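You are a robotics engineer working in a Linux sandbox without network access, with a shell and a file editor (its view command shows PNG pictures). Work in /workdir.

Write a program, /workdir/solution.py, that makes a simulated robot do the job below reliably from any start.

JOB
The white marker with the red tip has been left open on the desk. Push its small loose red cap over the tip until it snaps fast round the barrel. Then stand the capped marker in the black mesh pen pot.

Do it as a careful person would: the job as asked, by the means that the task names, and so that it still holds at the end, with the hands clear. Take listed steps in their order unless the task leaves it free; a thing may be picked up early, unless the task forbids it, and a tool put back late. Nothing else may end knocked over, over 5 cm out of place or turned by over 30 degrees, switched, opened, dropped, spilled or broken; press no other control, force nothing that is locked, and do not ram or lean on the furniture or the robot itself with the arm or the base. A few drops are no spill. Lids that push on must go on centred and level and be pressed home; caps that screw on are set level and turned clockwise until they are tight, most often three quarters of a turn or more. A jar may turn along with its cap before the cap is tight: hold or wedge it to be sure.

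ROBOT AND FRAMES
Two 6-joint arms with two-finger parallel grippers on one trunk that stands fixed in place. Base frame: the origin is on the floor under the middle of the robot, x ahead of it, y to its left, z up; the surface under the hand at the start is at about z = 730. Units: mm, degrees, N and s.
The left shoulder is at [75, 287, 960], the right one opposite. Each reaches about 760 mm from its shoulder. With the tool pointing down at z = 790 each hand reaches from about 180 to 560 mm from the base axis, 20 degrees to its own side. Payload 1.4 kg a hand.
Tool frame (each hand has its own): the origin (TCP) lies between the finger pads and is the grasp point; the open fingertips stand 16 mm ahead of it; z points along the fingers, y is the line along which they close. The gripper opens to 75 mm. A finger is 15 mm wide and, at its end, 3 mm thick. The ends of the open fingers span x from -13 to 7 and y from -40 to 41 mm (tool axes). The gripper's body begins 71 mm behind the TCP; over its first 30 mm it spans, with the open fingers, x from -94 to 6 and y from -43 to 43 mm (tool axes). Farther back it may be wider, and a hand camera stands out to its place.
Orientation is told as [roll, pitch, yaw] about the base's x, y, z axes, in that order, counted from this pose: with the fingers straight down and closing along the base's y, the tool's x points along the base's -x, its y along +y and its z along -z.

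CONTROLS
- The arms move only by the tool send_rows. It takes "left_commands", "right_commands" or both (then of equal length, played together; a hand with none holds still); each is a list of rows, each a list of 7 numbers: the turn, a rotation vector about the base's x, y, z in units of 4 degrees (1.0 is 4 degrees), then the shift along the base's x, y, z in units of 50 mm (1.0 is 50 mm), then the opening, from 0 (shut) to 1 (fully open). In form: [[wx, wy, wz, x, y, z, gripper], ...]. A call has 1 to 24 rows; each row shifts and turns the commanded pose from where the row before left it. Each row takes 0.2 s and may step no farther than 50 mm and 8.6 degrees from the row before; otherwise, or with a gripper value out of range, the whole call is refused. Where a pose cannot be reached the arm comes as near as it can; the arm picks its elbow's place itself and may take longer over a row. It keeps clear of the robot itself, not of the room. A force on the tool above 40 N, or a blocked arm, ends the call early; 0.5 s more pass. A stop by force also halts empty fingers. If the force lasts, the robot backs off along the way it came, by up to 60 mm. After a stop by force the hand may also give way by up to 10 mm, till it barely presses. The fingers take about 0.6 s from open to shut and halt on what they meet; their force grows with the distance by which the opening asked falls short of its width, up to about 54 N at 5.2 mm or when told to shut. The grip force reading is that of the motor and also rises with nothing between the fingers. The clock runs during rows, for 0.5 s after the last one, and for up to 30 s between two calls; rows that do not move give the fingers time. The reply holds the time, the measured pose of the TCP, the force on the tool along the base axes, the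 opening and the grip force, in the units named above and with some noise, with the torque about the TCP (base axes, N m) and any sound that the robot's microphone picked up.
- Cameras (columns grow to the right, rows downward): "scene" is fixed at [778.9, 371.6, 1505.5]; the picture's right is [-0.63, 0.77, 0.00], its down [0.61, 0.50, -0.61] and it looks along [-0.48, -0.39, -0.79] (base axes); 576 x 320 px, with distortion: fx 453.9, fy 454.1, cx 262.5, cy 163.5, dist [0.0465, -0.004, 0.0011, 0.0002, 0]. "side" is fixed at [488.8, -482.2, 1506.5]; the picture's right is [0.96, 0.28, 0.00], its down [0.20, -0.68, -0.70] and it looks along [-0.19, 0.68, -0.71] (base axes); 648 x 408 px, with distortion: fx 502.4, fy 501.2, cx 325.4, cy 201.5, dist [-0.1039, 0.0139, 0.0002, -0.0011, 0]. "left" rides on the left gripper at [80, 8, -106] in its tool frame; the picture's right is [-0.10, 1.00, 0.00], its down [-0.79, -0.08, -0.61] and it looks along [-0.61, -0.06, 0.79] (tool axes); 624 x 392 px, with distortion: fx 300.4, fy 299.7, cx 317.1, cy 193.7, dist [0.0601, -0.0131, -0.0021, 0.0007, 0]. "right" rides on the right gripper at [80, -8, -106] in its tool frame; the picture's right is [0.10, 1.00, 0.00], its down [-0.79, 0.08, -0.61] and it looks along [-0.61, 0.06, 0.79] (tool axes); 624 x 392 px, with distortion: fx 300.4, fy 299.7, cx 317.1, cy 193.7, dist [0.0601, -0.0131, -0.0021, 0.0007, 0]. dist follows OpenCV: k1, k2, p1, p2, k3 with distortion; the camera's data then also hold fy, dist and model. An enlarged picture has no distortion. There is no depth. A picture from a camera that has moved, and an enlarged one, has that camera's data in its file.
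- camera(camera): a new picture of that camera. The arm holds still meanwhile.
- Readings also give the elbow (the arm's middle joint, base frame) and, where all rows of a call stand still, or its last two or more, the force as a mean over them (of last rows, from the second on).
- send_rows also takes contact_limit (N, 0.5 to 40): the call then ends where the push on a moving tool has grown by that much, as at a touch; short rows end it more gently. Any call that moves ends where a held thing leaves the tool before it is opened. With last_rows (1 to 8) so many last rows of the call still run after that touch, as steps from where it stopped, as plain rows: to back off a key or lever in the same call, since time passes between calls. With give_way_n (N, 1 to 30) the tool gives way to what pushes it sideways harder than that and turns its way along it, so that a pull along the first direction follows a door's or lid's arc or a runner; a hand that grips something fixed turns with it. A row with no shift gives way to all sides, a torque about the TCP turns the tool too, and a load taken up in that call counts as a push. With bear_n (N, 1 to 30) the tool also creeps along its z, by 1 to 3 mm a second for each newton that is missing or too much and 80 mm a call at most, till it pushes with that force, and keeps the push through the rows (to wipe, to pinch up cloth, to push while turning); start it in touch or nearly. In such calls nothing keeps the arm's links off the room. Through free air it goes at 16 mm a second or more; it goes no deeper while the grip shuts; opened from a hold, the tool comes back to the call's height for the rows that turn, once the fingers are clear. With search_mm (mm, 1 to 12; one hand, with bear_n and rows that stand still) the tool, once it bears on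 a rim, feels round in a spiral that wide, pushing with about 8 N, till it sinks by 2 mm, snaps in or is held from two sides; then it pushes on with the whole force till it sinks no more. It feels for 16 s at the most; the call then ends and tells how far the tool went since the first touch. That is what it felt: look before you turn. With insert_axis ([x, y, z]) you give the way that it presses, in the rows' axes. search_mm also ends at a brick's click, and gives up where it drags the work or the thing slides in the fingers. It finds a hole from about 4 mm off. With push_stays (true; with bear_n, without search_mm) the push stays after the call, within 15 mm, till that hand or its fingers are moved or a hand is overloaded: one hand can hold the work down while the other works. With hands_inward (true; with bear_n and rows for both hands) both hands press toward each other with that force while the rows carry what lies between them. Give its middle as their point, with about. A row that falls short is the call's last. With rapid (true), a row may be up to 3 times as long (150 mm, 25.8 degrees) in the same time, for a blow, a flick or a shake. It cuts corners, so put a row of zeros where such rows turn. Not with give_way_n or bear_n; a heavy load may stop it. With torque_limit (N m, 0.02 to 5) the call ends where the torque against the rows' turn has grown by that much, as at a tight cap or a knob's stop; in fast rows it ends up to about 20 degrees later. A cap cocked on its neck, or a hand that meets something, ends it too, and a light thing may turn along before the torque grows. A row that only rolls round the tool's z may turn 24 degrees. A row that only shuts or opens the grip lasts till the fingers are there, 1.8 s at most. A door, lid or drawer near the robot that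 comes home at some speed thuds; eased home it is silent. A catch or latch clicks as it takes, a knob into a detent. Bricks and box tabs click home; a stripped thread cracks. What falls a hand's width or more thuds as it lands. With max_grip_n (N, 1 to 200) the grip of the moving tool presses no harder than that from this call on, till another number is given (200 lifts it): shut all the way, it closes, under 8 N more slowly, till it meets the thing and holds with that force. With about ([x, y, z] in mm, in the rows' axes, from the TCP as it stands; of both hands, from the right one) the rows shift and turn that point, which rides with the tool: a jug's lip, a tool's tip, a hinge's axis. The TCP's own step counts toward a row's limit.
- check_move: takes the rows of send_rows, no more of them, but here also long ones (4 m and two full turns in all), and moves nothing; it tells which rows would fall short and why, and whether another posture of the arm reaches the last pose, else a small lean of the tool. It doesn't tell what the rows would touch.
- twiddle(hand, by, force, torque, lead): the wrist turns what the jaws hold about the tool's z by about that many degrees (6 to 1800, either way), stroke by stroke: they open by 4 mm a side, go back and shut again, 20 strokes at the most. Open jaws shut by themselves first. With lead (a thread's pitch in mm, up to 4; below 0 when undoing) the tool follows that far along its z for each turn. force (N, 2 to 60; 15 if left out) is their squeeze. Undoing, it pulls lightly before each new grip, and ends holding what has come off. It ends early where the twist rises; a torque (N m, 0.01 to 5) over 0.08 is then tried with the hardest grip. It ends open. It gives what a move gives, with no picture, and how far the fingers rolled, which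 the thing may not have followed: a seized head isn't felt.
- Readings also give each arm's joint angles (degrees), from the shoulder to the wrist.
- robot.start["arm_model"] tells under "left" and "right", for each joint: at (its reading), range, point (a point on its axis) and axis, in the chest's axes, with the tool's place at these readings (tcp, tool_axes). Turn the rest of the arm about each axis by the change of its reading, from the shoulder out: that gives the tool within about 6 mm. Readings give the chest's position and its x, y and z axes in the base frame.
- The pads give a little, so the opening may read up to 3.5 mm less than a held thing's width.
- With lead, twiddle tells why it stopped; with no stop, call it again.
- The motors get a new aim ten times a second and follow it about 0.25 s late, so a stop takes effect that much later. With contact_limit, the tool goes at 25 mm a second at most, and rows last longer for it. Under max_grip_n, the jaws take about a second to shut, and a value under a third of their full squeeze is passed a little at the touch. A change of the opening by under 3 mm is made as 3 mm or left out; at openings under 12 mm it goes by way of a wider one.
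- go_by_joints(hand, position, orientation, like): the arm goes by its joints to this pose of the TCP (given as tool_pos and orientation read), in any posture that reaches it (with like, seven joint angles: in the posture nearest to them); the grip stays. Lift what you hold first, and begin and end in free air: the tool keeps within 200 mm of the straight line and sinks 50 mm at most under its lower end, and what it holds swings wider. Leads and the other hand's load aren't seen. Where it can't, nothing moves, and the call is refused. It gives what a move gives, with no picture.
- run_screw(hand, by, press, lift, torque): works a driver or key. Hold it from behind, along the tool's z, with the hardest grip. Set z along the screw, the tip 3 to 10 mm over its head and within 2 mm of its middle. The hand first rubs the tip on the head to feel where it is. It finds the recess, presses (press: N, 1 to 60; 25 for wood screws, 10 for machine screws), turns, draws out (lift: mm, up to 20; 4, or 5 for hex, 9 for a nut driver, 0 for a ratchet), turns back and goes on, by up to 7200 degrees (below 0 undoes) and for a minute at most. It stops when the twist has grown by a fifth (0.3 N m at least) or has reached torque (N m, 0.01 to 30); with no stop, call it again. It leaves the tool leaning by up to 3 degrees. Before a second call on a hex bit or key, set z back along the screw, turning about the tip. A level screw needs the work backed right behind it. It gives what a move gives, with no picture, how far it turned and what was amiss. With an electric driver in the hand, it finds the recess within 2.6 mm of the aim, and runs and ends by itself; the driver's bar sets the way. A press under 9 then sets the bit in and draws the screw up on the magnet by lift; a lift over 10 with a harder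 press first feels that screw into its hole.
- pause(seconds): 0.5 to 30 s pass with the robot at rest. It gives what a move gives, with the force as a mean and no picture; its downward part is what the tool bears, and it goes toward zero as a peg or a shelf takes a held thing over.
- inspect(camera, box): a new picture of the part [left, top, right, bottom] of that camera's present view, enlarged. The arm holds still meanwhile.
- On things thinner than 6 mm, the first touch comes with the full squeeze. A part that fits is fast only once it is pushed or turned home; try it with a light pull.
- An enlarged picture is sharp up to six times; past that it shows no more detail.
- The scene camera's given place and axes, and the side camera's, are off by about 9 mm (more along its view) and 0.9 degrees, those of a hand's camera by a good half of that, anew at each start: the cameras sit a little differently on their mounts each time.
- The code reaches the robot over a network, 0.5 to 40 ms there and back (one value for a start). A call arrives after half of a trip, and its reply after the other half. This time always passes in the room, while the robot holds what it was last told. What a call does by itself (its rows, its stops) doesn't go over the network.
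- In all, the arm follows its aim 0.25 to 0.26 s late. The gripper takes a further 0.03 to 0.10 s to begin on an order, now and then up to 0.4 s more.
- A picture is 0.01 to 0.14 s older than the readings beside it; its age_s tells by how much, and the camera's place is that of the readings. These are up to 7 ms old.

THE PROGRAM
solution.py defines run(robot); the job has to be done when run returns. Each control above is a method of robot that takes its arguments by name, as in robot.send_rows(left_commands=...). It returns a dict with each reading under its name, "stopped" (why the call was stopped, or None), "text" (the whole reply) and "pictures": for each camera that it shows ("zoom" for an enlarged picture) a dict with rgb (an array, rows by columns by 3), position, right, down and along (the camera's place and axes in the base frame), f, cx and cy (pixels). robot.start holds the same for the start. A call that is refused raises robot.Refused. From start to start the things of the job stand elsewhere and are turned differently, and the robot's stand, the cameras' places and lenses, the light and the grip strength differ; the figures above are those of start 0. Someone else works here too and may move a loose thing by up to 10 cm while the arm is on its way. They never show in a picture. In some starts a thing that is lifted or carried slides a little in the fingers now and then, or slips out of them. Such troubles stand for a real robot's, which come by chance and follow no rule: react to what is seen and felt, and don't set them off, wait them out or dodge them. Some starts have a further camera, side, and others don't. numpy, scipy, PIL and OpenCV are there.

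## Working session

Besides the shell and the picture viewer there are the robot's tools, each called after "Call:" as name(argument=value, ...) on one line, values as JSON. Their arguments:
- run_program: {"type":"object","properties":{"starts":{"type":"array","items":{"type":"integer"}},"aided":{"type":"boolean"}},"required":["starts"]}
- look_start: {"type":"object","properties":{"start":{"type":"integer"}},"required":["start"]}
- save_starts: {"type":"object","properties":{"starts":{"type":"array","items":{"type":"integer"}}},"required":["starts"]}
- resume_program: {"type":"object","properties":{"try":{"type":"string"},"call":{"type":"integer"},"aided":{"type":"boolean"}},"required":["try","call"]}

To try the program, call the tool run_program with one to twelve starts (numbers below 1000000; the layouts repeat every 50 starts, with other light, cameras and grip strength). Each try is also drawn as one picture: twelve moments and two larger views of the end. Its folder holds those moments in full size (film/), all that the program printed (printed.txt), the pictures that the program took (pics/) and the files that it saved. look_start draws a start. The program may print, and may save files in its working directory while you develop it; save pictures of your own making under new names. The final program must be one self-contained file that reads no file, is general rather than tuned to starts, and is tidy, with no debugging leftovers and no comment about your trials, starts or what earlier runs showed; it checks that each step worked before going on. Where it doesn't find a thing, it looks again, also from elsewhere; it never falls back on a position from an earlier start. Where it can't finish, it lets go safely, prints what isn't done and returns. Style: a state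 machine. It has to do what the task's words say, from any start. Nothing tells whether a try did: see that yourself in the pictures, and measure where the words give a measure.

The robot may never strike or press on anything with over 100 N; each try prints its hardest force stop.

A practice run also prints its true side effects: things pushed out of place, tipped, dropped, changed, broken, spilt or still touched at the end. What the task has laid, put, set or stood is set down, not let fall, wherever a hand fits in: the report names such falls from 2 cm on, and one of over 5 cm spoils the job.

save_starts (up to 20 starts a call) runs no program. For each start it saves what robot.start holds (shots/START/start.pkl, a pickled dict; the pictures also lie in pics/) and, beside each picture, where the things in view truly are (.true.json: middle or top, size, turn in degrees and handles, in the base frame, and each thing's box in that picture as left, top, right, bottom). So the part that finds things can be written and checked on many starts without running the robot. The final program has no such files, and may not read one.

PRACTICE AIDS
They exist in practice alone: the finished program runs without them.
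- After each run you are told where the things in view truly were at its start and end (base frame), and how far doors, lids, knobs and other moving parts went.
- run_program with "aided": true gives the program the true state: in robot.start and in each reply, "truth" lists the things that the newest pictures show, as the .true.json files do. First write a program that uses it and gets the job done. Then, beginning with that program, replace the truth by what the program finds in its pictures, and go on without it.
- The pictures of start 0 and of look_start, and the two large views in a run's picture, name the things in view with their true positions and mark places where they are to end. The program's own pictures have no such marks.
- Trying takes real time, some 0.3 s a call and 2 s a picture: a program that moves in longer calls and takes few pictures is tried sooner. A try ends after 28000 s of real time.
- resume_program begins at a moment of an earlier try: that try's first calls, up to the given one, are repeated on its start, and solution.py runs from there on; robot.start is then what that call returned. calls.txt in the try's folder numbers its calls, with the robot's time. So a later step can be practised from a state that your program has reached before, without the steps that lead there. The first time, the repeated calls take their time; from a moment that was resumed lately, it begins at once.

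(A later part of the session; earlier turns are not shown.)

```bash
cd /workdir && python3 tools/rep.py 10 && ls runs | tail -15 && wc -l src/*.py
```

```text
030_start48 | Done | sight [0.88, 0.91] joint [0.81, 0.87, 0.88] snap 13.0 pot 0.89 0.84 0.89 0.82 [[-4, -13, 135], [-4, -7, 19]] over 0.87/-5 | left 0.98 [ -0.  -9. 116.] 1
030_start49 | Done | sight [0.0, 0.61] joint [0.95, 0.93, 0.91] snap 13.0 pot 0.71 0.91 0.88 0.79 [[4, -4, 137], [5, -5, 19]] over 0.85/-5 | left 0.92 [ 13.  -6. 114.] 7
     take_marker held marker 1.0 0.12 moved [-0.6  0.3 -7.6] 19.3 in tool [14.2  0.2  5.5] [ 0.94  0.01 -0.33]
     take_marker STOP stopped in row 7 (left hand): the held thing left the tool; the commanded pose is now the measured one
     take_marker TEXT ['heard: thud']
     take_marker SETBACK the marker slipped out of the fingers
     take_marker held marker 0.97 0.48 moved [ -9.1   0.1 -11.6] 41.0 in tool [8.9 0.2 3.3] [ 0.63 -0.01 -0.78]
     take_marker SHORT 22 [ -4.   3. -22.] [ 49.3  45.2  76.2  59.8 128.4  88.8]
     take_marker SETBACK the marker slid in the fingers
     take_marker SETBACK the marker is no longer where it was seen
030_start50 | Done | sight [0.81, 0.86] joint [0.0, 0.85, 0.83, 0.84] snap 13.0 pot 0.87 0.89 0.87 0.75 [[-1, -7, 131], [2, -7, 19]] over 0.95/-1 | left 0.92 [ -9.  -8. 126.] 12
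     take_marker held marker 1.0 0.5 moved [ 0.8  0.4 -2.1] 16.5 in tool [15.9  0.2 10.9] [ 0.96  0.01 -0.28]
     take_marker SETBACK the marker slid in the fingers
     take_capped STOP stopped in row 7 (left hand): the held thing left the tool; the commanded pose is now the measured one
     take_capped SETBACK the capped marker slipped out of the fingers
030_start51 | Not done: the marker does not stand in the pot (the left arm fell short of its aim). | sight [0.9, 0.91] joint [0.92, 0.92, 0.9] snap 13.0 pot 0.87  over | 
     take_capped TEXT ["left hand out of reach, approached as far as the arm can: row 4 (row 4: the arm would meet the robot's body; short by 13.0 mm and 0.0 degrees)"]
     take_capped SHORT 35 [ 1. -2. 35.] [ 73.5  29.6 104.6  43.1 108.7 -96.9]
     take_capped TEXT ["left hand out of reach, approached as far as the arm can: row 1 (row 1: the arm would meet the robot's body; short by 4.0 mm and 0.0 degrees)"]
     take_capped SHORT 75 [ 1. -3. 75.] [ 73.5  29.6 104.6  43.1 108.7 -96.9]
     take_capped SETBACK the left arm fell short of its aim
     take_capped TEXT ["left hand out of reach, approached as far as the arm can: row 4 (row 4: the arm would meet the robot's body; short by 16.0 mm and 0.0 degrees)"]
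     take_capped SHORT 43 [ 1. -2. 43.] [ 74.1  28.6 105.8  42.2 110.1 -96.7]
     take_capped SETBACK the left arm fell short of its aim
     take_capped TEXT ["left hand out of reach, approached as far as the arm can: row 3 (row 3: the arm would meet the robot's body; short by 5.0 mm and 0.0 degrees)"]
     take_capped SHORT 42 [ 0. -4. 42.] [ 74.1  29.6 104.4  43.3 109.9 -96.3]
     take_capped SETBACK the left arm fell short of its aim
     take_capped TEXT ["left hand out of reach, approached as far as the arm can: row 3 (row 3: the arm would meet the robot's body; short by 11.0 mm and 0.0 degrees)"]
     take_capped SHORT 39 [-1. -2. 39.] [ 73.9  28.8 105.4  42.4 109.7 -96.1]
     take_capped TEXT ["left hand out of reach, approached as far as the arm can: row 1 (row 1: the arm would meet the robot's body; short by 4.0 mm and 0.0 degrees)"]
     take_capped SHORT 79 [-1. -3. 79.] [ 73.9  28.8 105.4  42.4 109.7 -96.1]
     take_capped SETBACK the left arm fell short of its aim
     take_capped TEXT ["left hand out of reach, approached as far as the arm can: row 3 (row 3: the arm would meet the robot's body; short by 5.0 mm and 0.0 degrees)"]
     take_capped SHORT 38 [ 1. -3. 38.] [ 73.5  28.7 105.6  41.9 109.  -96.5]
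     take_capped TEXT ["left hand out of reach, approached as far as the arm can: row 1 (row 1: the arm would meet the robot's body; short by 4.0 mm and 0.0 degrees)"]
     take_capped SHORT 77 [ 0. -3. 77.] [ 73.5  28.7 105.7  41.8 109.  -96.5]
     take_capped SETBACK the left arm fell short of its aim
     take_capped TEXT ["left hand out of reach, approached as far as the arm can: row 4 (row 4: the arm would meet the robot's body; short by 13.0 mm and 0.0 degrees)"]
     take_capped SHORT 37 [ 1. -6. 37.] [ 73.3  29.6 104.3  42.8 108.3 -96.6]
     take_capped TEXT ["left hand out of reach, approached as far as the arm can: row 1 (row 1: the arm would meet the robot's body; short by 4.0 mm and 0.0 degrees)"]
     take_capped SHORT 76 [ 1. -6. 76.] [ 73.3  29.6 104.3  42.8 108.3 -96.6]
     take_capped SETBACK the left arm fell short of its aim
     take_capped TEXT ["left hand out of reach, approached as far as the arm can: row 3 (row 3: the arm would meet the robot's body; short by 8.0 mm and 0.0 degrees)"]
     take_capped SHORT 38 [ 2. -3. 38.] [ 73.6  29.3 104.8  42.7 109.2 -96.4]
     take_capped TEXT ["left hand out of reach, approached as far as the arm can: row 1 (row 1: the arm would meet the robot's body; short by 5.0 mm and 0.0 degrees)"]
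     take_capped SHORT 78 [ 2. -3. 78.] [ 73.6  29.3 104.8  42.7 109.2 -96.5]
     take_capped SETBACK the left arm fell short of its aim
     take_capped TEXT ["left hand out of reach, approached as far as the arm can: row 4 (row 4: the arm would meet the robot's body; short by 15.0 mm and 0.0 degrees)"]
     take_capped SHORT 39 [-1. -1. 39.] [ 74.1  28.7 105.6  42.7 109.9 -96.6]
     take_capped TEXT ["left hand out of reach, approached as far as the arm can: row 1 (row 1: the arm would meet the robot's body; short by 4.0 mm and 0.0 degrees)"]
     take_capped SHORT 79 [-0. -1. 79.] [ 74.1  28.7 105.6  42.7 109.9 -96.6]
     take_capped SETBACK the left arm fell short of its aim
     take_capped TEXT ["left hand out of reach, approached as far as the arm can: row 3 (row 3: the arm would meet the robot's body; short by 5.0 mm and 0.0 degrees)"]
     take_capped SHORT 37 [-1. -4. 37.] [ 73.6  28.9 105.2  42.4 108.7 -96.8]
     take_capped TEXT ["left hand out of reach, approached as far as the arm can: row 1 (row 1: the arm would meet the robot's body; short by 3.0 mm and 0.0 degrees)"]
     take_capped SHORT 77 [-0. -4. 77.] [ 73.5  29.  105.2  42.3 108.7 -96.9]
     take_capped SETBACK the left arm fell short of its aim
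     take_capped TEXT ["left hand out of reach, approached as far as the arm can: row 3 (row 3: the arm would meet the robot's body; short by 6.0 mm and 0.0 degrees)"]
     take_capped SHORT 37 [ 0. -4. 37.] [ 73.6  29.  105.3  42.  108.8 -96.6]
     take_capped TEXT ["left hand out of reach, approached as far as the arm can: row 1 (row 1: the arm would meet the robot's body; short by 4.0 mm and 0.0 degrees)"]
     take_capped SHORT 77 [-0. -4. 77.] [ 73.6  29.  105.3  42.  108.8 -96.6]
     take_capped SETBACK the left arm fell short of its aim
     take_capped TEXT ["left hand out of reach, approached as far as the arm can: row 4 (row 4: the arm would meet the robot's body; short by 15.0 mm and 0.0 degrees)"]
     take_capped SHORT 42 [ 2. -3. 42.] [ 74.   28.9 105.4  42.2 110.  -96.4]
     take_capped SETBACK the left arm fell short of its aim
     take_capped TEXT ["left hand out of reach, approached as far as the arm can: row 4 (row 4: the arm would meet the robot's body; short by 14.0 mm and 0.0 degrees)"]
     take_capped SHORT 40 [ 1. -5. 40.] [ 73.7  29.2 104.9  42.4 109.4 -96.7]
     take_capped SETBACK the left arm fell short of its aim
     take_capped TEXT ["left hand out of reach, approached as far as the arm can: row 3 (row 3: the arm would meet the robot's body; short by 8.0 mm and 0.0 degrees)"]
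     take_capped SHORT 42 [ 0. -4. 42.] [ 74.   28.8 105.2  42.3 109.4 -96.4]
     take_capped SETBACK the left arm fell short of its aim
     take_capped TEXT ["left hand out of reach, approached as far as the arm can: row 3 (row 3: the arm would meet the robot's body; short by 9.0 mm and 0.0 degrees)"]
     take_capped SHORT 42 [ 2. -5. 41.] [ 73.9  29.2 104.8  42.4 109.6 -96.3]
     take_capped SETBACK the left arm fell short of its aim
     take_capped TEXT ["left hand out of reach, approached as far as the arm can: row 3 (row 3: the arm would meet the robot's body; short by 6.0 mm and 0.0 degrees)"]
     take_capped SHORT 40 [-0. -3. 40.] [ 73.7  28.5 105.8  42.1 109.4 -96.4]
     take_capped TEXT ["left hand out of reach, approached as far as the arm can: row 1 (row 1: the arm would meet the robot's body; short by 5.0 mm and 0.0 degrees)"]
     take_capped SHORT 78 [-0. -2. 78.] [ 73.7  28.6 105.8  42.1 109.4 -96.4]
     take_capped SETBACK the left arm fell short of its aim
030_start52 | Done | sight [0.74, 0.89] joint [0.87, 0.9] snap 10.0 pot 0.85 0.88 0.91 0.84 [[-13, 3, 137], [-5, -3, 136], [-4, -3, 19]] over 1.0/10 1.0/1 | left 0.98 [  5.  -5. 116.] 6
030_start53 | Done | sight [0.83, 0.87] joint [0.95, 0.95] snap 10.0 pot 0.89 0.85 0.83 0.78 [[-2, 3, 140], [3, -1, 19]] over 0.98/5 | left 0.94 [  8.  -3. 116.] 2
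     take_marker STOP stopped in row 8 (left hand): the held thing left the tool; the commanded pose is now the measured one
     take_marker SETBACK the marker slipped out of the fingers
     turn_round SHORT 22 [ -4.   6. -21.] [ 44.1  46.1  70.5  61.6  81.  -70.5]
030_start54 | Done | sight [0.74, 0.83] joint [0.9, 0.94] snap 10.0 pot 0.88 0.84 0.83 0.77 [[-9, -3, 124], [0, -6, 19]] over 0.84/4 | left 0.95 [  7.  -4. 117.] 2
030_start55 | Done | sight [0.0, 0.74] joint [0.91, 0.9] snap 10.0 pot 0.89 0.82 0.85 0.8 [[-16, 10, 126], [1, 1, 126], [2, -3, 19]] over 0.98/17 0.95/-1 | left 0.84 [ 12.  -4. 116.] 6
     take_marker SETBACK the marker is no longer where it was seen
030_start56 | Done | sight [0.77, 0.84] joint [0.76, 0.87, 0.87] snap 13.0 pot 0.92 0.87 0.87 0.79 [[-14, 6, 129], [-4, 0, 127], [0, -1, 19]] over 1.0/11 1.0/0 | left 0.94 [ 10.  -2. 117.] 8
     take_marker held marker 1.0 0.22 moved [-5.6  0.1 -3. ] 32.7 in tool [ 9.   0.1 11.6] [ 0.85 -0.01 -0.53]
     take_marker SETBACK the marker slid in the fingers
     take_marker held marker 1.0 0.58 moved [-2.1  0.3 -8.1] 22.0 in tool [14.   0.2  6.1] [ 0.93  0.01 -0.38]
     take_marker SETBACK the marker slid in the fingers
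     turn_round STOP stopped in row 20 (left hand): the held thing left the tool; the commanded pose is now the measured one
     turn_round TEXT ['heard: thud, thud']
     turn_round SETBACK the capped marker slipped out of the fingers
030_start57 | Done | sight [0.0, 0.88] joint [0.93, 0.97] snap 10.0 pot 0.9 0.84 0.88 0.81 [[-8, -4, 131], [-1, -6, 19]] over 1.0/4 | left 0.94 [  7.  -8. 117.] 2
     take_marker SETBACK the marker is no longer where it was seen
     take_marker SHORT 25 [ -3.   5. -25.] [31.5 50.8 76.1 61.9 59.7 75.1]
     take_marker held marker 0.93 0.62 moved [-0.5  0.3 -8.7] 21.5 in tool [14.4  0.3  5.8] [ 0.93  0.01 -0.36]
     take_marker SETBACK the marker slid in the fingers
     take_marker held marker 0.96 0.54 moved [-0.6  0.2 -8.4] 19.2 in tool [13.8  0.2  3.5] [ 0.94  0.01 -0.33]
     take_marker SETBACK the marker slid in the fingers
029_start44
029_start45
029_start46
029_start47
029_start48
030_start48
030_start49
030_start50
030_start51
030_start52
030_start53
030_start54
030_start55
030_start56
030_start57
  217 src/a_geo.py
  416 src/b_vis.py
  318 src/c_arm.py
  193 src/d_plan.py
  149 src/e_scout.py
  366 src/f_job.py
   29 src/z_dbg.py
 1688 total
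```

```bash
cd /workdir && cut -c1-260 runs/030_start51/log.txt | head -220
```

```text
== survey 0.0
calib left [ 1.9 -2.5 -6.5] 0.97
calib right [ 5.9 -3.4 -1. ] 0.9
recognise marker [267. -26. 744.] ['0.99/0.51', '0.46/0.00', '0.38/0.00', '0.36/0.03'] [-1.    0.04 -0.02]
recognise cap [ 403. -201.  744.] ['0.99/0.00', '0.88/0.00', '0.85/0.00', '0.09/0.00'] [0. 0. 1.]
hollow 0.64 -0.02
pot right 0.93 [485. 128. 748.] 0.87 [493. 137. 742.] [-0.02 -0.04  1.  ]
== choose 0.0
== take_cap 0.0
grip 1.0 (array([-0.01, -1.  ,  0.  ]), 20)
sight cap 1.0 0.0 moved [-3.6 20.   0.1] 0.8 in tool [  1.5   4.1 162.6] [-0.33  0.   -0.94]
sight cap 0.97 0.0 moved [-3.8  0.8  2.8] 1.3 in tool [21.3  8.  85.4] [-0.33 -0.01 -0.94]
sight cap 0.96 0.0 moved [-0.4 -1.8  0.6] 0.4 in tool [17.2 -0.4 44. ] [-0.34  0.   -0.94]
sight cap 0.96 0.0 moved [ 0.1 -1.6  0.1] 0.3 in tool [12.7 -2.1 31.8] [-0.34  0.01 -0.94]
sight cap 0.94 0.0 moved [ 1.5 -0.3  0.7] 0.4 in tool [10.4 -0.8 33. ] [-0.34  0.   -0.94]
gap 17.0 54.8 miss [-0.4 -0.8 -0.4] 0.2 F [-0.6   0.49  1.24]
held cap 0.77 0.0 moved [0.3 0.1 0.6] 0.1 in tool [ 9.3  0.  28.4] [-0.35  0.   -0.94]
== choose 31.2
== take_marker 31.2
grip 1.0 (array([-1.  ,  0.04, -0.02]), 0)
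sight marker 0.96 0.57 moved [1.5 1.  2.2] 0.8 in tool [ -2.4   1.  134.4] [ 1.    0.02 -0.  ]
sight marker 0.93 0.63 moved [1.1 2.3 2. ] 0.5 in tool [ 4.4  6.2 69.1] [ 1.   -0.   -0.01]
sight marker 0.93 0.47 moved [-2.4  0.3  0.8] 0.7 in tool [13.8 -0.7 26.7] [ 1.    0.   -0.01]
sight marker 0.92 0.63 moved [0.5 0.4 0.1] 0.9 in tool [12.3  1.1 17. ] [ 1.   -0.   -0.01]
gap 17.0 55.1 miss [-0.2 -0.5 -0.6] 0.4 F [-4.2   3.62  1.39]
held marker 0.9 0.33 moved [-0.3  0.5 -1.3] 0.7 in tool [14.6  0.3  8.1] [ 1.    0.01 -0.  ]
== choose 49.9
== line_up 49.9
meeting 0.84 [363. -45. 880.] (array([-0.22, -0.84,  0.5 ]), array([ 31.,  47.,  73.,  68.,  58., 100.]), array([ 21.,   4., 149., -25.,  65.,  78.]), 49)
held marker 0.89 0.38 moved [ 0.  -0.1 -0.1] 0.3 in tool [14.6  0.3  8. ] [ 1.    0.01 -0.01]
held cap 0.97 0.0 moved [-0.1 -0.   0.4] 0.2 in tool [ 9.1  0.1 28.8] [-0.34 -0.   -0.94]
sight marker 0.96 0.53 moved [0.7 3.3 8.6] 3.8 in tool [37.1  7.1 98.7] [-0.37 -0.05 -0.93]
bring 42 [-0.2 -0.9 41.5] [ 3.  -0.9  0. ] [-2.   1.   1.7]
  single [-0.2  0.1 42.6] 0.5 1.0 0.95 own 0.92 [14.5  0.3  8.1]
joint [-4.   0.  44.8] 1.5 [0.92]
bring 36 [ 0.8  1.6 35.7] [ 0.3 -0.4  1.5] [-2.3  1.   0.6]
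  single [ 1.   1.9 35.1] 0.4 0.98 0.92 own 0.9 [14.6  0.3  8.1]
joint [ 0.2  1.9 35.4] 0.1 [0.92]
bring 36 [-0.8  0.5 35.6] [1.6 0.1 1.2] [-2.3  1.2  0.7]
  single [-0.2  0.7 35.4] 0.4 0.98 0.9 own 0.91 [14.6  0.3  8. ]
joint [-0.4  0.6 35.5] 0.3 [0.9]
== slide_on 75.0
bring 31 [-0.1 -3.3 30.2] [ 1.5  0.2 -1.5] [-3.3  0.4  1.4]
bring 25 [-0.7  0.1 25.7] [-2.7 -2.4  0.6] [-2.1  0.2  0.4]
bring 18 [-0.5 -0.5 17.8] [-3.1 -1.9  2.1] [-2.5  1.   0.8]
bring 10 [ 0.2 -0.3 11.9] [-2.6 -2.1  2.2] [-2.1  0.8  0.8]
bring 0 [ 0.1 -0.1  0.7] [-2.9 -1.9  0.9] [-3.2  0.7  0.6]
== press_home 82.5
ramp 7.0 [-0.1  0.1 -3.3] moved [[0.0, -0.8, 3.1], [-0.3, -0.3, -1.0]] [0.5, 0.1] F [-7.2, 6.8] 
ramp 10.0 [-0.6  0.  -4.9] moved [[0.6, -0.7, 4.4], [-0.2, -0.3, -1.2]] [0.7, 0.3] F [-7.8, 10.1] 
TEXT ['heard: snap']
ramp 13.0 [-1.3 -0.5 -6.5] moved [[0.5, -0.7, 5.1], [-1.1, -0.6, -2.1]] [1.0, 0.4] F [-11.5, 10.8] snap
ramp 0.0 [ 0.3 -0.6  0.1] moved [[0.6, 0.3, -1.2], [0.5, 0.1, -1.9]] [0.3, 0.3] F [1.4, -0.0] snap
ramp -3.0 [ 1.6 -0.4  1.8] moved [[0.3, -0.5, -2.3], [1.5, -0.6, -1.4]] [0.4, 0.6] F [2.5, -2.0] snap
ramp 0.0 [ 0.2 -0.1 -0.6] moved [[0.3, -0.9, -0.8], [0.0, -0.5, -2.2]] [0.4, 0.5] F [-0.9, 1.1] snap
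== let_go_cap 91.9
== choose 94.6
== turn_round 94.6
held capped marker 0.93 0.08 moved [-0.3 -0.1  0.8] 0.0 in tool [14.3  0.2  8.9] [ 1.    0.   -0.01]
laying 1.0
laid [-0.7  0.1  0.2] [-1.7  2.2  5. ]
== choose 111.3
== take_capped 111.3
grip 1.0 (array([ 0.99,  0.17, -0.  ]), -20)
sight capped marker 0.95 0.65 moved [ 0.4  0.5 -1.2] 1.0 in tool [-17.7   1.8 135.6] [-0.94 -0.01 -0.34]
TEXT ["left hand out of reach, approached as far as the arm can: row 4 (row 4: the arm would meet the robot's body; short by 13.0 mm and 0.0 degrees)"]
SHORT 35 [ 1. -2. 35.] [ 73.5  29.6 104.6  43.1 108.7 -96.9]
sight capped marker 1.0 0.51 moved [-0.7  0.2 -0.4] 1.1 in tool [ -9.6  -3.7 108.7] [-0.93  0.   -0.36]
TEXT ["left hand out of reach, approached as far as the arm can: row 1 (row 1: the arm would meet the robot's body; short by 4.0 mm and 0.0 degrees)"]
SHORT 75 [ 1. -3. 75.] [ 73.5  29.6 104.6  43.1 108.7 -96.9]
SETBACK the left arm fell short of its aim
== recover 124.5
== choose 127.9
== take_capped 127.9
recognise capped marker [265. -36. 744.] ['0.99/0.00', '0.91/0.65', '0.25/0.06', '0.96/0.72'] [-0.99 -0.17 -0.01]
grip 1.0 (array([0.99, 0.17, 0.01]), -20)
sight capped marker 0.91 0.64 moved [-0.3 -1.  -4.4] 0.4 in tool [-23.7  -6.1 138.4] [-0.94  0.   -0.34]
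TEXT ["left hand out of reach, approached as far as the arm can: row 4 (row 4: the arm would meet the robot's body; short by 16.0 mm and 0.0 degrees)"]
SHORT 43 [ 1. -2. 43.] [ 74.1  28.6 105.8  42.2 110.1 -96.7]
SETBACK the left arm fell short of its aim
== recover 131.8
== choose 135.0
== take_capped 135.0
recognise capped marker [266. -37. 744.] ['0.99/0.00', '0.91/0.67', '0.29/0.02', '0.91/0.56'] [-0.98 -0.17  0.01]
grip 1.0 (array([ 0.98,  0.17, -0.01]), -20)
sight capped marker 0.91 0.51 moved [ 0.9  1.  -0.5] 0.2 in tool [-21.6  -4.5 137.7] [-0.93  0.01 -0.36]
TEXT ["left hand out of reach, approached as far as the arm can: row 3 (row 3: the arm would meet the robot's body; short by 5.0 mm and 0.0 degrees)"]
SHORT 42 [ 0. -4. 42.] [ 74.1  29.6 104.4  43.3 109.9 -96.3]
SETBACK the left arm fell short of its aim
== recover 138.9
== choose 142.2
== take_capped 142.2
recognise capped marker [267. -36. 744.] ['0.98/0.02', '0.91/0.62', '0.23/0.00', '0.91/0.62'] [-0.98 -0.18  0.  ]
grip 1.0 (array([ 0.98,  0.18, -0.  ]), -20)
sight capped marker 1.0 0.6 moved [ 1.1 -0.2  3.5] 0.9 in tool [-17.   -5.8 131.2] [-0.93  0.01 -0.36]
TEXT ["left hand out of reach, approached as far as the arm can: row 3 (row 3: the arm would meet the robot's body; short by 11.0 mm and 0.0 degrees)"]
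SHORT 39 [-1. -2. 39.] [ 73.9  28.8 105.4  42.4 109.7 -96.1]
sight capped marker 1.0 0.51 moved [-0.5  0.3  0.1] 1.1 in tool [-10.6  -5.2 112. ] [-0.93 -0.   -0.37]
TEXT ["left hand out of reach, approached as far as the arm can: row 1 (row 1: the arm would meet the robot's body; short by 4.0 mm and 0.0 degrees)"]
SHORT 79 [-1. -3. 79.] [ 73.9  28.8 105.4  42.4 109.7 -96.1]
SETBACK the left arm fell short of its aim
== recover 147.1
== choose 150.2
== take_capped 150.2
recognise capped marker [267. -36. 744.] ['0.98/0.00', '0.91/0.65', '0.91/0.56', '0.24/0.02'] [-0.98 -0.18  0.01]
grip 1.0 (array([ 0.98,  0.18, -0.01]), -20)
sight capped marker 0.98 0.62 moved [ 0.5 -0.2  4.2] 0.8 in tool [-15.9   0.7 128.4] [-0.93  0.   -0.36]
TEXT ["left hand out of reach, approached as far as the arm can: row 3 (row 3: the arm would meet the robot's body; short by 5.0 mm and 0.0 degrees)"]
SHORT 38 [ 1. -3. 38.] [ 73.5  28.7 105.6  41.9 109.  -96.5]
sight capped marker 0.99 0.47 moved [ 0.6  0.5 -0.3] 0.9 in tool [ -9.9  -6.5 111.1] [-0.93 -0.   -0.37]
TEXT ["left hand out of reach, approached as far as the arm can: row 1 (row 1: the arm would meet the robot's body; short by 4.0 mm and 0.0 degrees)"]
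SHORT 77 [ 0. -3. 77.] [ 73.5  28.7 105.7  41.8 109.  -96.5]
SETBACK the left arm fell short of its aim
== recover 154.8
== choose 158.1
== take_capped 158.1
recognise capped marker [268. -36. 744.] ['0.99/0.00', '1.00/0.58', '0.23/0.04', '1.00/0.62'] [-0.98 -0.18  0.02]
grip 1.0 (array([ 0.98,  0.18, -0.02]), -20)
sight capped marker 0.99 0.67 moved [-0.2  0.3  0.8] 0.7 in tool [-17.5  -2.8 133.6] [-0.93  0.   -0.36]
TEXT ["left hand out of reach, approached as far as the arm can: row 4 (row 4: the arm would meet the robot's body; short by 13.0 mm and 0.0 degrees)"]
SHORT 37 [ 1. -6. 37.] [ 73.3  29.6 104.3  42.8 108.3 -96.6]
sight capped marker 1.0 0.43 moved [ 0.  -0.2  0.9] 0.2 in tool [ -7.6  -8.1 109.4] [-0.94 -0.   -0.35]
TEXT ["left hand out of reach, approached as far as the arm can: row 1 (row 1: the arm would meet the robot's body; short by 4.0 mm and 0.0 degrees)"]
SHORT 76 [ 1. -6. 76.] [ 73.3  29.6 104.3  42.8 108.3 -96.6]
SETBACK the left arm fell short of its aim
== recover 162.8
== choose 166.1
== take_capped 166.1
recognise capped marker [268. -37. 744.] ['0.98/0.00', '0.92/0.65', '0.29/0.10', '0.91/0.64'] [-0.98 -0.18  0.  ]
grip 1.0 (array([ 0.98,  0.18, -0.  ]), -20)
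sight capped marker 0.99 0.67 moved [-1.6 -0.4  3.2] 1.4 in tool [-20.2  -3.3 129.8] [-0.93 -0.01 -0.36]
TEXT ["left hand out of reach, approached as far as the arm can: row 3 (row 3: the arm would meet the robot's body; short by 8.0 mm and 0.0 degrees)"]
SHORT 38 [ 2. -3. 38.] [ 73.6  29.3 104.8  42.7 109.2 -96.4]
sight capped marker 1.0 0.4 moved [ 0.2  0.1 -0.1] 0.6 in tool [-12.1  -5.7 110.2] [-0.93 -0.01 -0.37]
TEXT ["left hand out of reach, approached as far as the arm can: row 1 (row 1: the arm would meet the robot's body; short by 5.0 mm and 0.0 degrees)"]
SHORT 78 [ 2. -3. 78.] [ 73.6  29.3 104.8  42.7 109.2 -96.5]
SETBACK the left arm fell short of its aim
== recover 170.9
== choose 174.3
== take_capped 174.3
recognise capped marker [266. -36. 744.] ['1.00/0.00', '0.91/0.58', '0.26/0.00', '0.98/0.77'] [-0.99 -0.16 -0.01]
grip 1.0 (array([0.99, 0.16, 0.01]), -20)
sight capped marker 0.99 0.65 moved [-0.9 -0.6 -2.4] 1.2 in tool [-22.1  -7.6 135.9] [-0.93  0.01 -0.36]
TEXT ["left hand out of reach, approached as far as the arm can: row 4 (row 4: the arm would meet the robot's body; short by 15.0 mm and 0.0 degrees)"]
SHORT 39 [-1. -1. 39.] [ 74.1  28.7 105.6  42.7 109.9 -96.6]
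sight capped marker 1.0 0.43 moved [-0.8 -0.1 -0. ] 1.0 in tool [-11.7  -2.2 111.5] [-0.93  0.   -0.37]
TEXT ["left hand out of reach, approached as far as the arm can: row 1 (row 1: the arm would meet the robot's body; short by 4.0 mm and 0.0 degrees)"]
SHORT 79 [-0. -1. 79.] [ 74.1  28.7 105.6  42.7 109.9 -96.6]
SETBACK the left arm fell short of its aim
== recover 179.3
== choose 182.7
== take_capped 182.7
recognise capped marker [266. -37. 744.] ['0.98/0.00', '0.99/0.58', '0.23/0.02', '0.91/0.51'] [-0.98 -0.17  0.01]
grip 1.0 (array([ 0.98,  0.17, -0.01]), -20)
sight capped marker 1.0 0.67 moved [1.2 0.5 1.1] 0.8 in tool [-14.5  -1.7 130.9] [-0.93  0.01 -0.36]
TEXT ["left hand out of reach, approached as far as the arm can: row 3 (row 3: the arm would meet the robot's body; short by 5.0 mm and 0.0 degrees)"]
SHORT 37 [-1. -4. 37.] [ 73.6  28.9 105.2  42.4 108.7 -96.8]
sight capped marker 1.0 0.52 moved [ 0.   0.3 -0.8] 0.7 in tool [ -8.1  -6.9 111.5] [-0.93  0.01 -0.36]
TEXT ["left hand out of reach, approached as far as the arm can: row 1 (row 1: the arm would meet the robot's body; short by 3.0 mm and 0.0 degrees)"]
SHORT 77 [-0. -4. 77.] [ 73.5  29.  105.2  42.3 108.7 -96.9]
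SETBACK the left arm fell short of its aim
== recover 187.4
== choose 190.6
== take_capped 190.6
recognise capped marker [267. -36. 744.] ['0.98/0.00', '0.91/0.65', '0.26/0.02', '1.00/0.64'] [-0.98 -0.18  0.01]
grip 1.0 (array([ 0.98,  0.18, -0.01]), -20)
sight capped marker 1.0 0.65 moved [ 0.1  0.3 -0.6] 0.4 in tool [-15.2  -0.6 132. ] [-0.94  0.   -0.34]
TEXT ["left hand out of reach, approached as far as the arm can: row 3 (row 3: the arm would meet the robot's body; short by 6.0 mm and 0.0 degrees)"]
SHORT 37 [ 0. -4. 37.] [ 73.6  29.  105.3  42.  108.8 -96.6]
sight capped marker 1.0 0.53 moved [0.1 0.1 0.1] 0.9 in tool [ -8.7  -7.4 110.1] [-0.93  0.   -0.36]
TEXT ["left hand out of reach, approached as far as the arm can: row 1 (row 1: the arm would meet the robot's body; short by 4.0 mm and 0.0 degrees)"]
SHORT 77 [-0. -4. 77.] [ 73.6  29.  105.3  42.  108.8 -96.6]
SETBACK the left arm fell short of its aim
== recover 195.3
== choose 198.7
== take_capped 198.7
recognise capped marker [268. -36. 744.] ['0.98/0.02', '0.92/0.65', '0.31/0.02', '0.96/0.77'] [-0.99 -0.17 -0.01]
grip 1.0 (array([0.99, 0.17, 0.01]), -20)
sight capped marker 0.91 0.67 moved [-3.1 -1.6 -6.6] 0.6 in tool [-23.5  -1.  134.8] [-0.94  0.   -0.35]
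TEXT ["left hand out of reach, approached as far as the arm can: row 4 (row 4: the arm would meet the robot's body; short by 15.0 mm and 0.0 degrees)"]
SHORT 42 [ 2. -3. 42.] [ 74.   28.9 105.4  42.2 110.  -96.4]
SETBACK the left arm fell short of its aim
== recover 202.7
== choose 206.0
== take_capped 206.0
recognise capped marker [266. -37. 744.] ['1.00/0.00', '0.99/0.56', '0.23/0.02', '0.91/0.60'] [-0.98 -0.17  0.01]
grip 1.0 (array([ 0.98,  0.17, -0.01]), -20)
sight capped marker 1.0 0.55 moved [ 0.2  0.2 -1.1] 0.6 in tool [-19.7  -0.4 132.8] [-0.93  0.   -0.36]
TEXT ["left hand out of reach, approached as far as the arm can: row 4 (row 4: the arm would meet the robot's body; short by 14.0 mm and 0.0 degrees)"]
SHORT 40 [ 1. -5. 40.] [ 73.7  29.2 104.9  42.4 109.4 -96.7]
SETBACK the left arm fell short of its aim
== recover 209.9
== choose 213.2
== take_capped 213.2
recognise capped marker [267. -36. 744.] ['0.99/0.00', '0.91/0.60', '0.21/0.02', '0.91/0.62'] [-0.98 -0.18  0.  ]
grip 1.0 (array([ 0.98,  0.18, -0.  ]), -20)
sight capped marker 0.9 0.55 moved [-1.  -0.7  0.5] 0.3 in tool [-18.8  -1.2 129.7] [-0.94  0.   -0.34]
TEXT ["left hand out of reach, approached as far as the arm can: row 3 (row 3: the arm would meet the robot's body; short by 8.0 mm and 0.0 degrees)"]
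SHORT 42 [ 0. -4. 42.] [ 74.   28.8 105.2  42.3 109.4 -96.4]
SETBACK the left arm fell short of its aim
== recover 217.2
== choose 220.5
== take_capped 220.5
recognise capped marker [266. -37. 744.] ['0.99/0.00', '0.91/0.67', '0.31/0.02', '0.90/0.64'] [-0.98 -0.18  0.01]
grip 1.0 (array([ 0.98,  0.18, -0.01]), -20)
sight capped marker 0.92 0.62 moved [-0.4  0.3  1.6] 0.1 in tool [-17.5  -0.7 130.2] [-0.94  0.   -0.35]
TEXT ["left hand out of reach, approached as far as the arm can: row 3 (row 3: the arm would meet the robot's body; short by 9.0 mm and 0.0 degrees)"]
SHORT 42 [ 2. -5. 41.] [ 73.9  29.2 104.8  42.4 109.6 -96.3]
SETBACK the left arm fell short of its aim
== recover 224.2
== choose 227.6
== take_capped 227.6
recognise capped marker [267. -36. 744.] ['0.98/0.00', '0.91/0.65', '0.31/0.02', '0.91/0.60'] [-0.98 -0.18  0.01]
grip 1.0 (array([ 0.98,  0.18, -0.01]), -20)
sight capped marker 1.0 0.67 moved [0.6 0.4 2.6] 0.8 in tool [-16.9  -2.1 131.3] [-0.94  0.   -0.35]
TEXT ["left hand out of reach, approached as far as the arm can: row 3 (row 3: the arm would meet the robot's body; short by 6.0 mm and 0.0 degrees)"]
SHORT 40 [-0. -3. 40.] [ 73.7  28.5 105.8  42.1 109.4 -96.4]
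sight capped marker 1.0 0.42 moved [-0.2 -0.2  1.3] 0.9 in tool [-10.2  -5.1 111.7] [-0.93  0.   -0.37]
TEXT ["left hand out of reach, approached as far as the arm can: row 1 (row 1: the arm would meet the robot's body; short by 5.0 mm and 0.0 degrees)"]
SHORT 78 [-0. -2. 78.] [ 73.7  28.6 105.8  42.1 109.4 -96.4]
```

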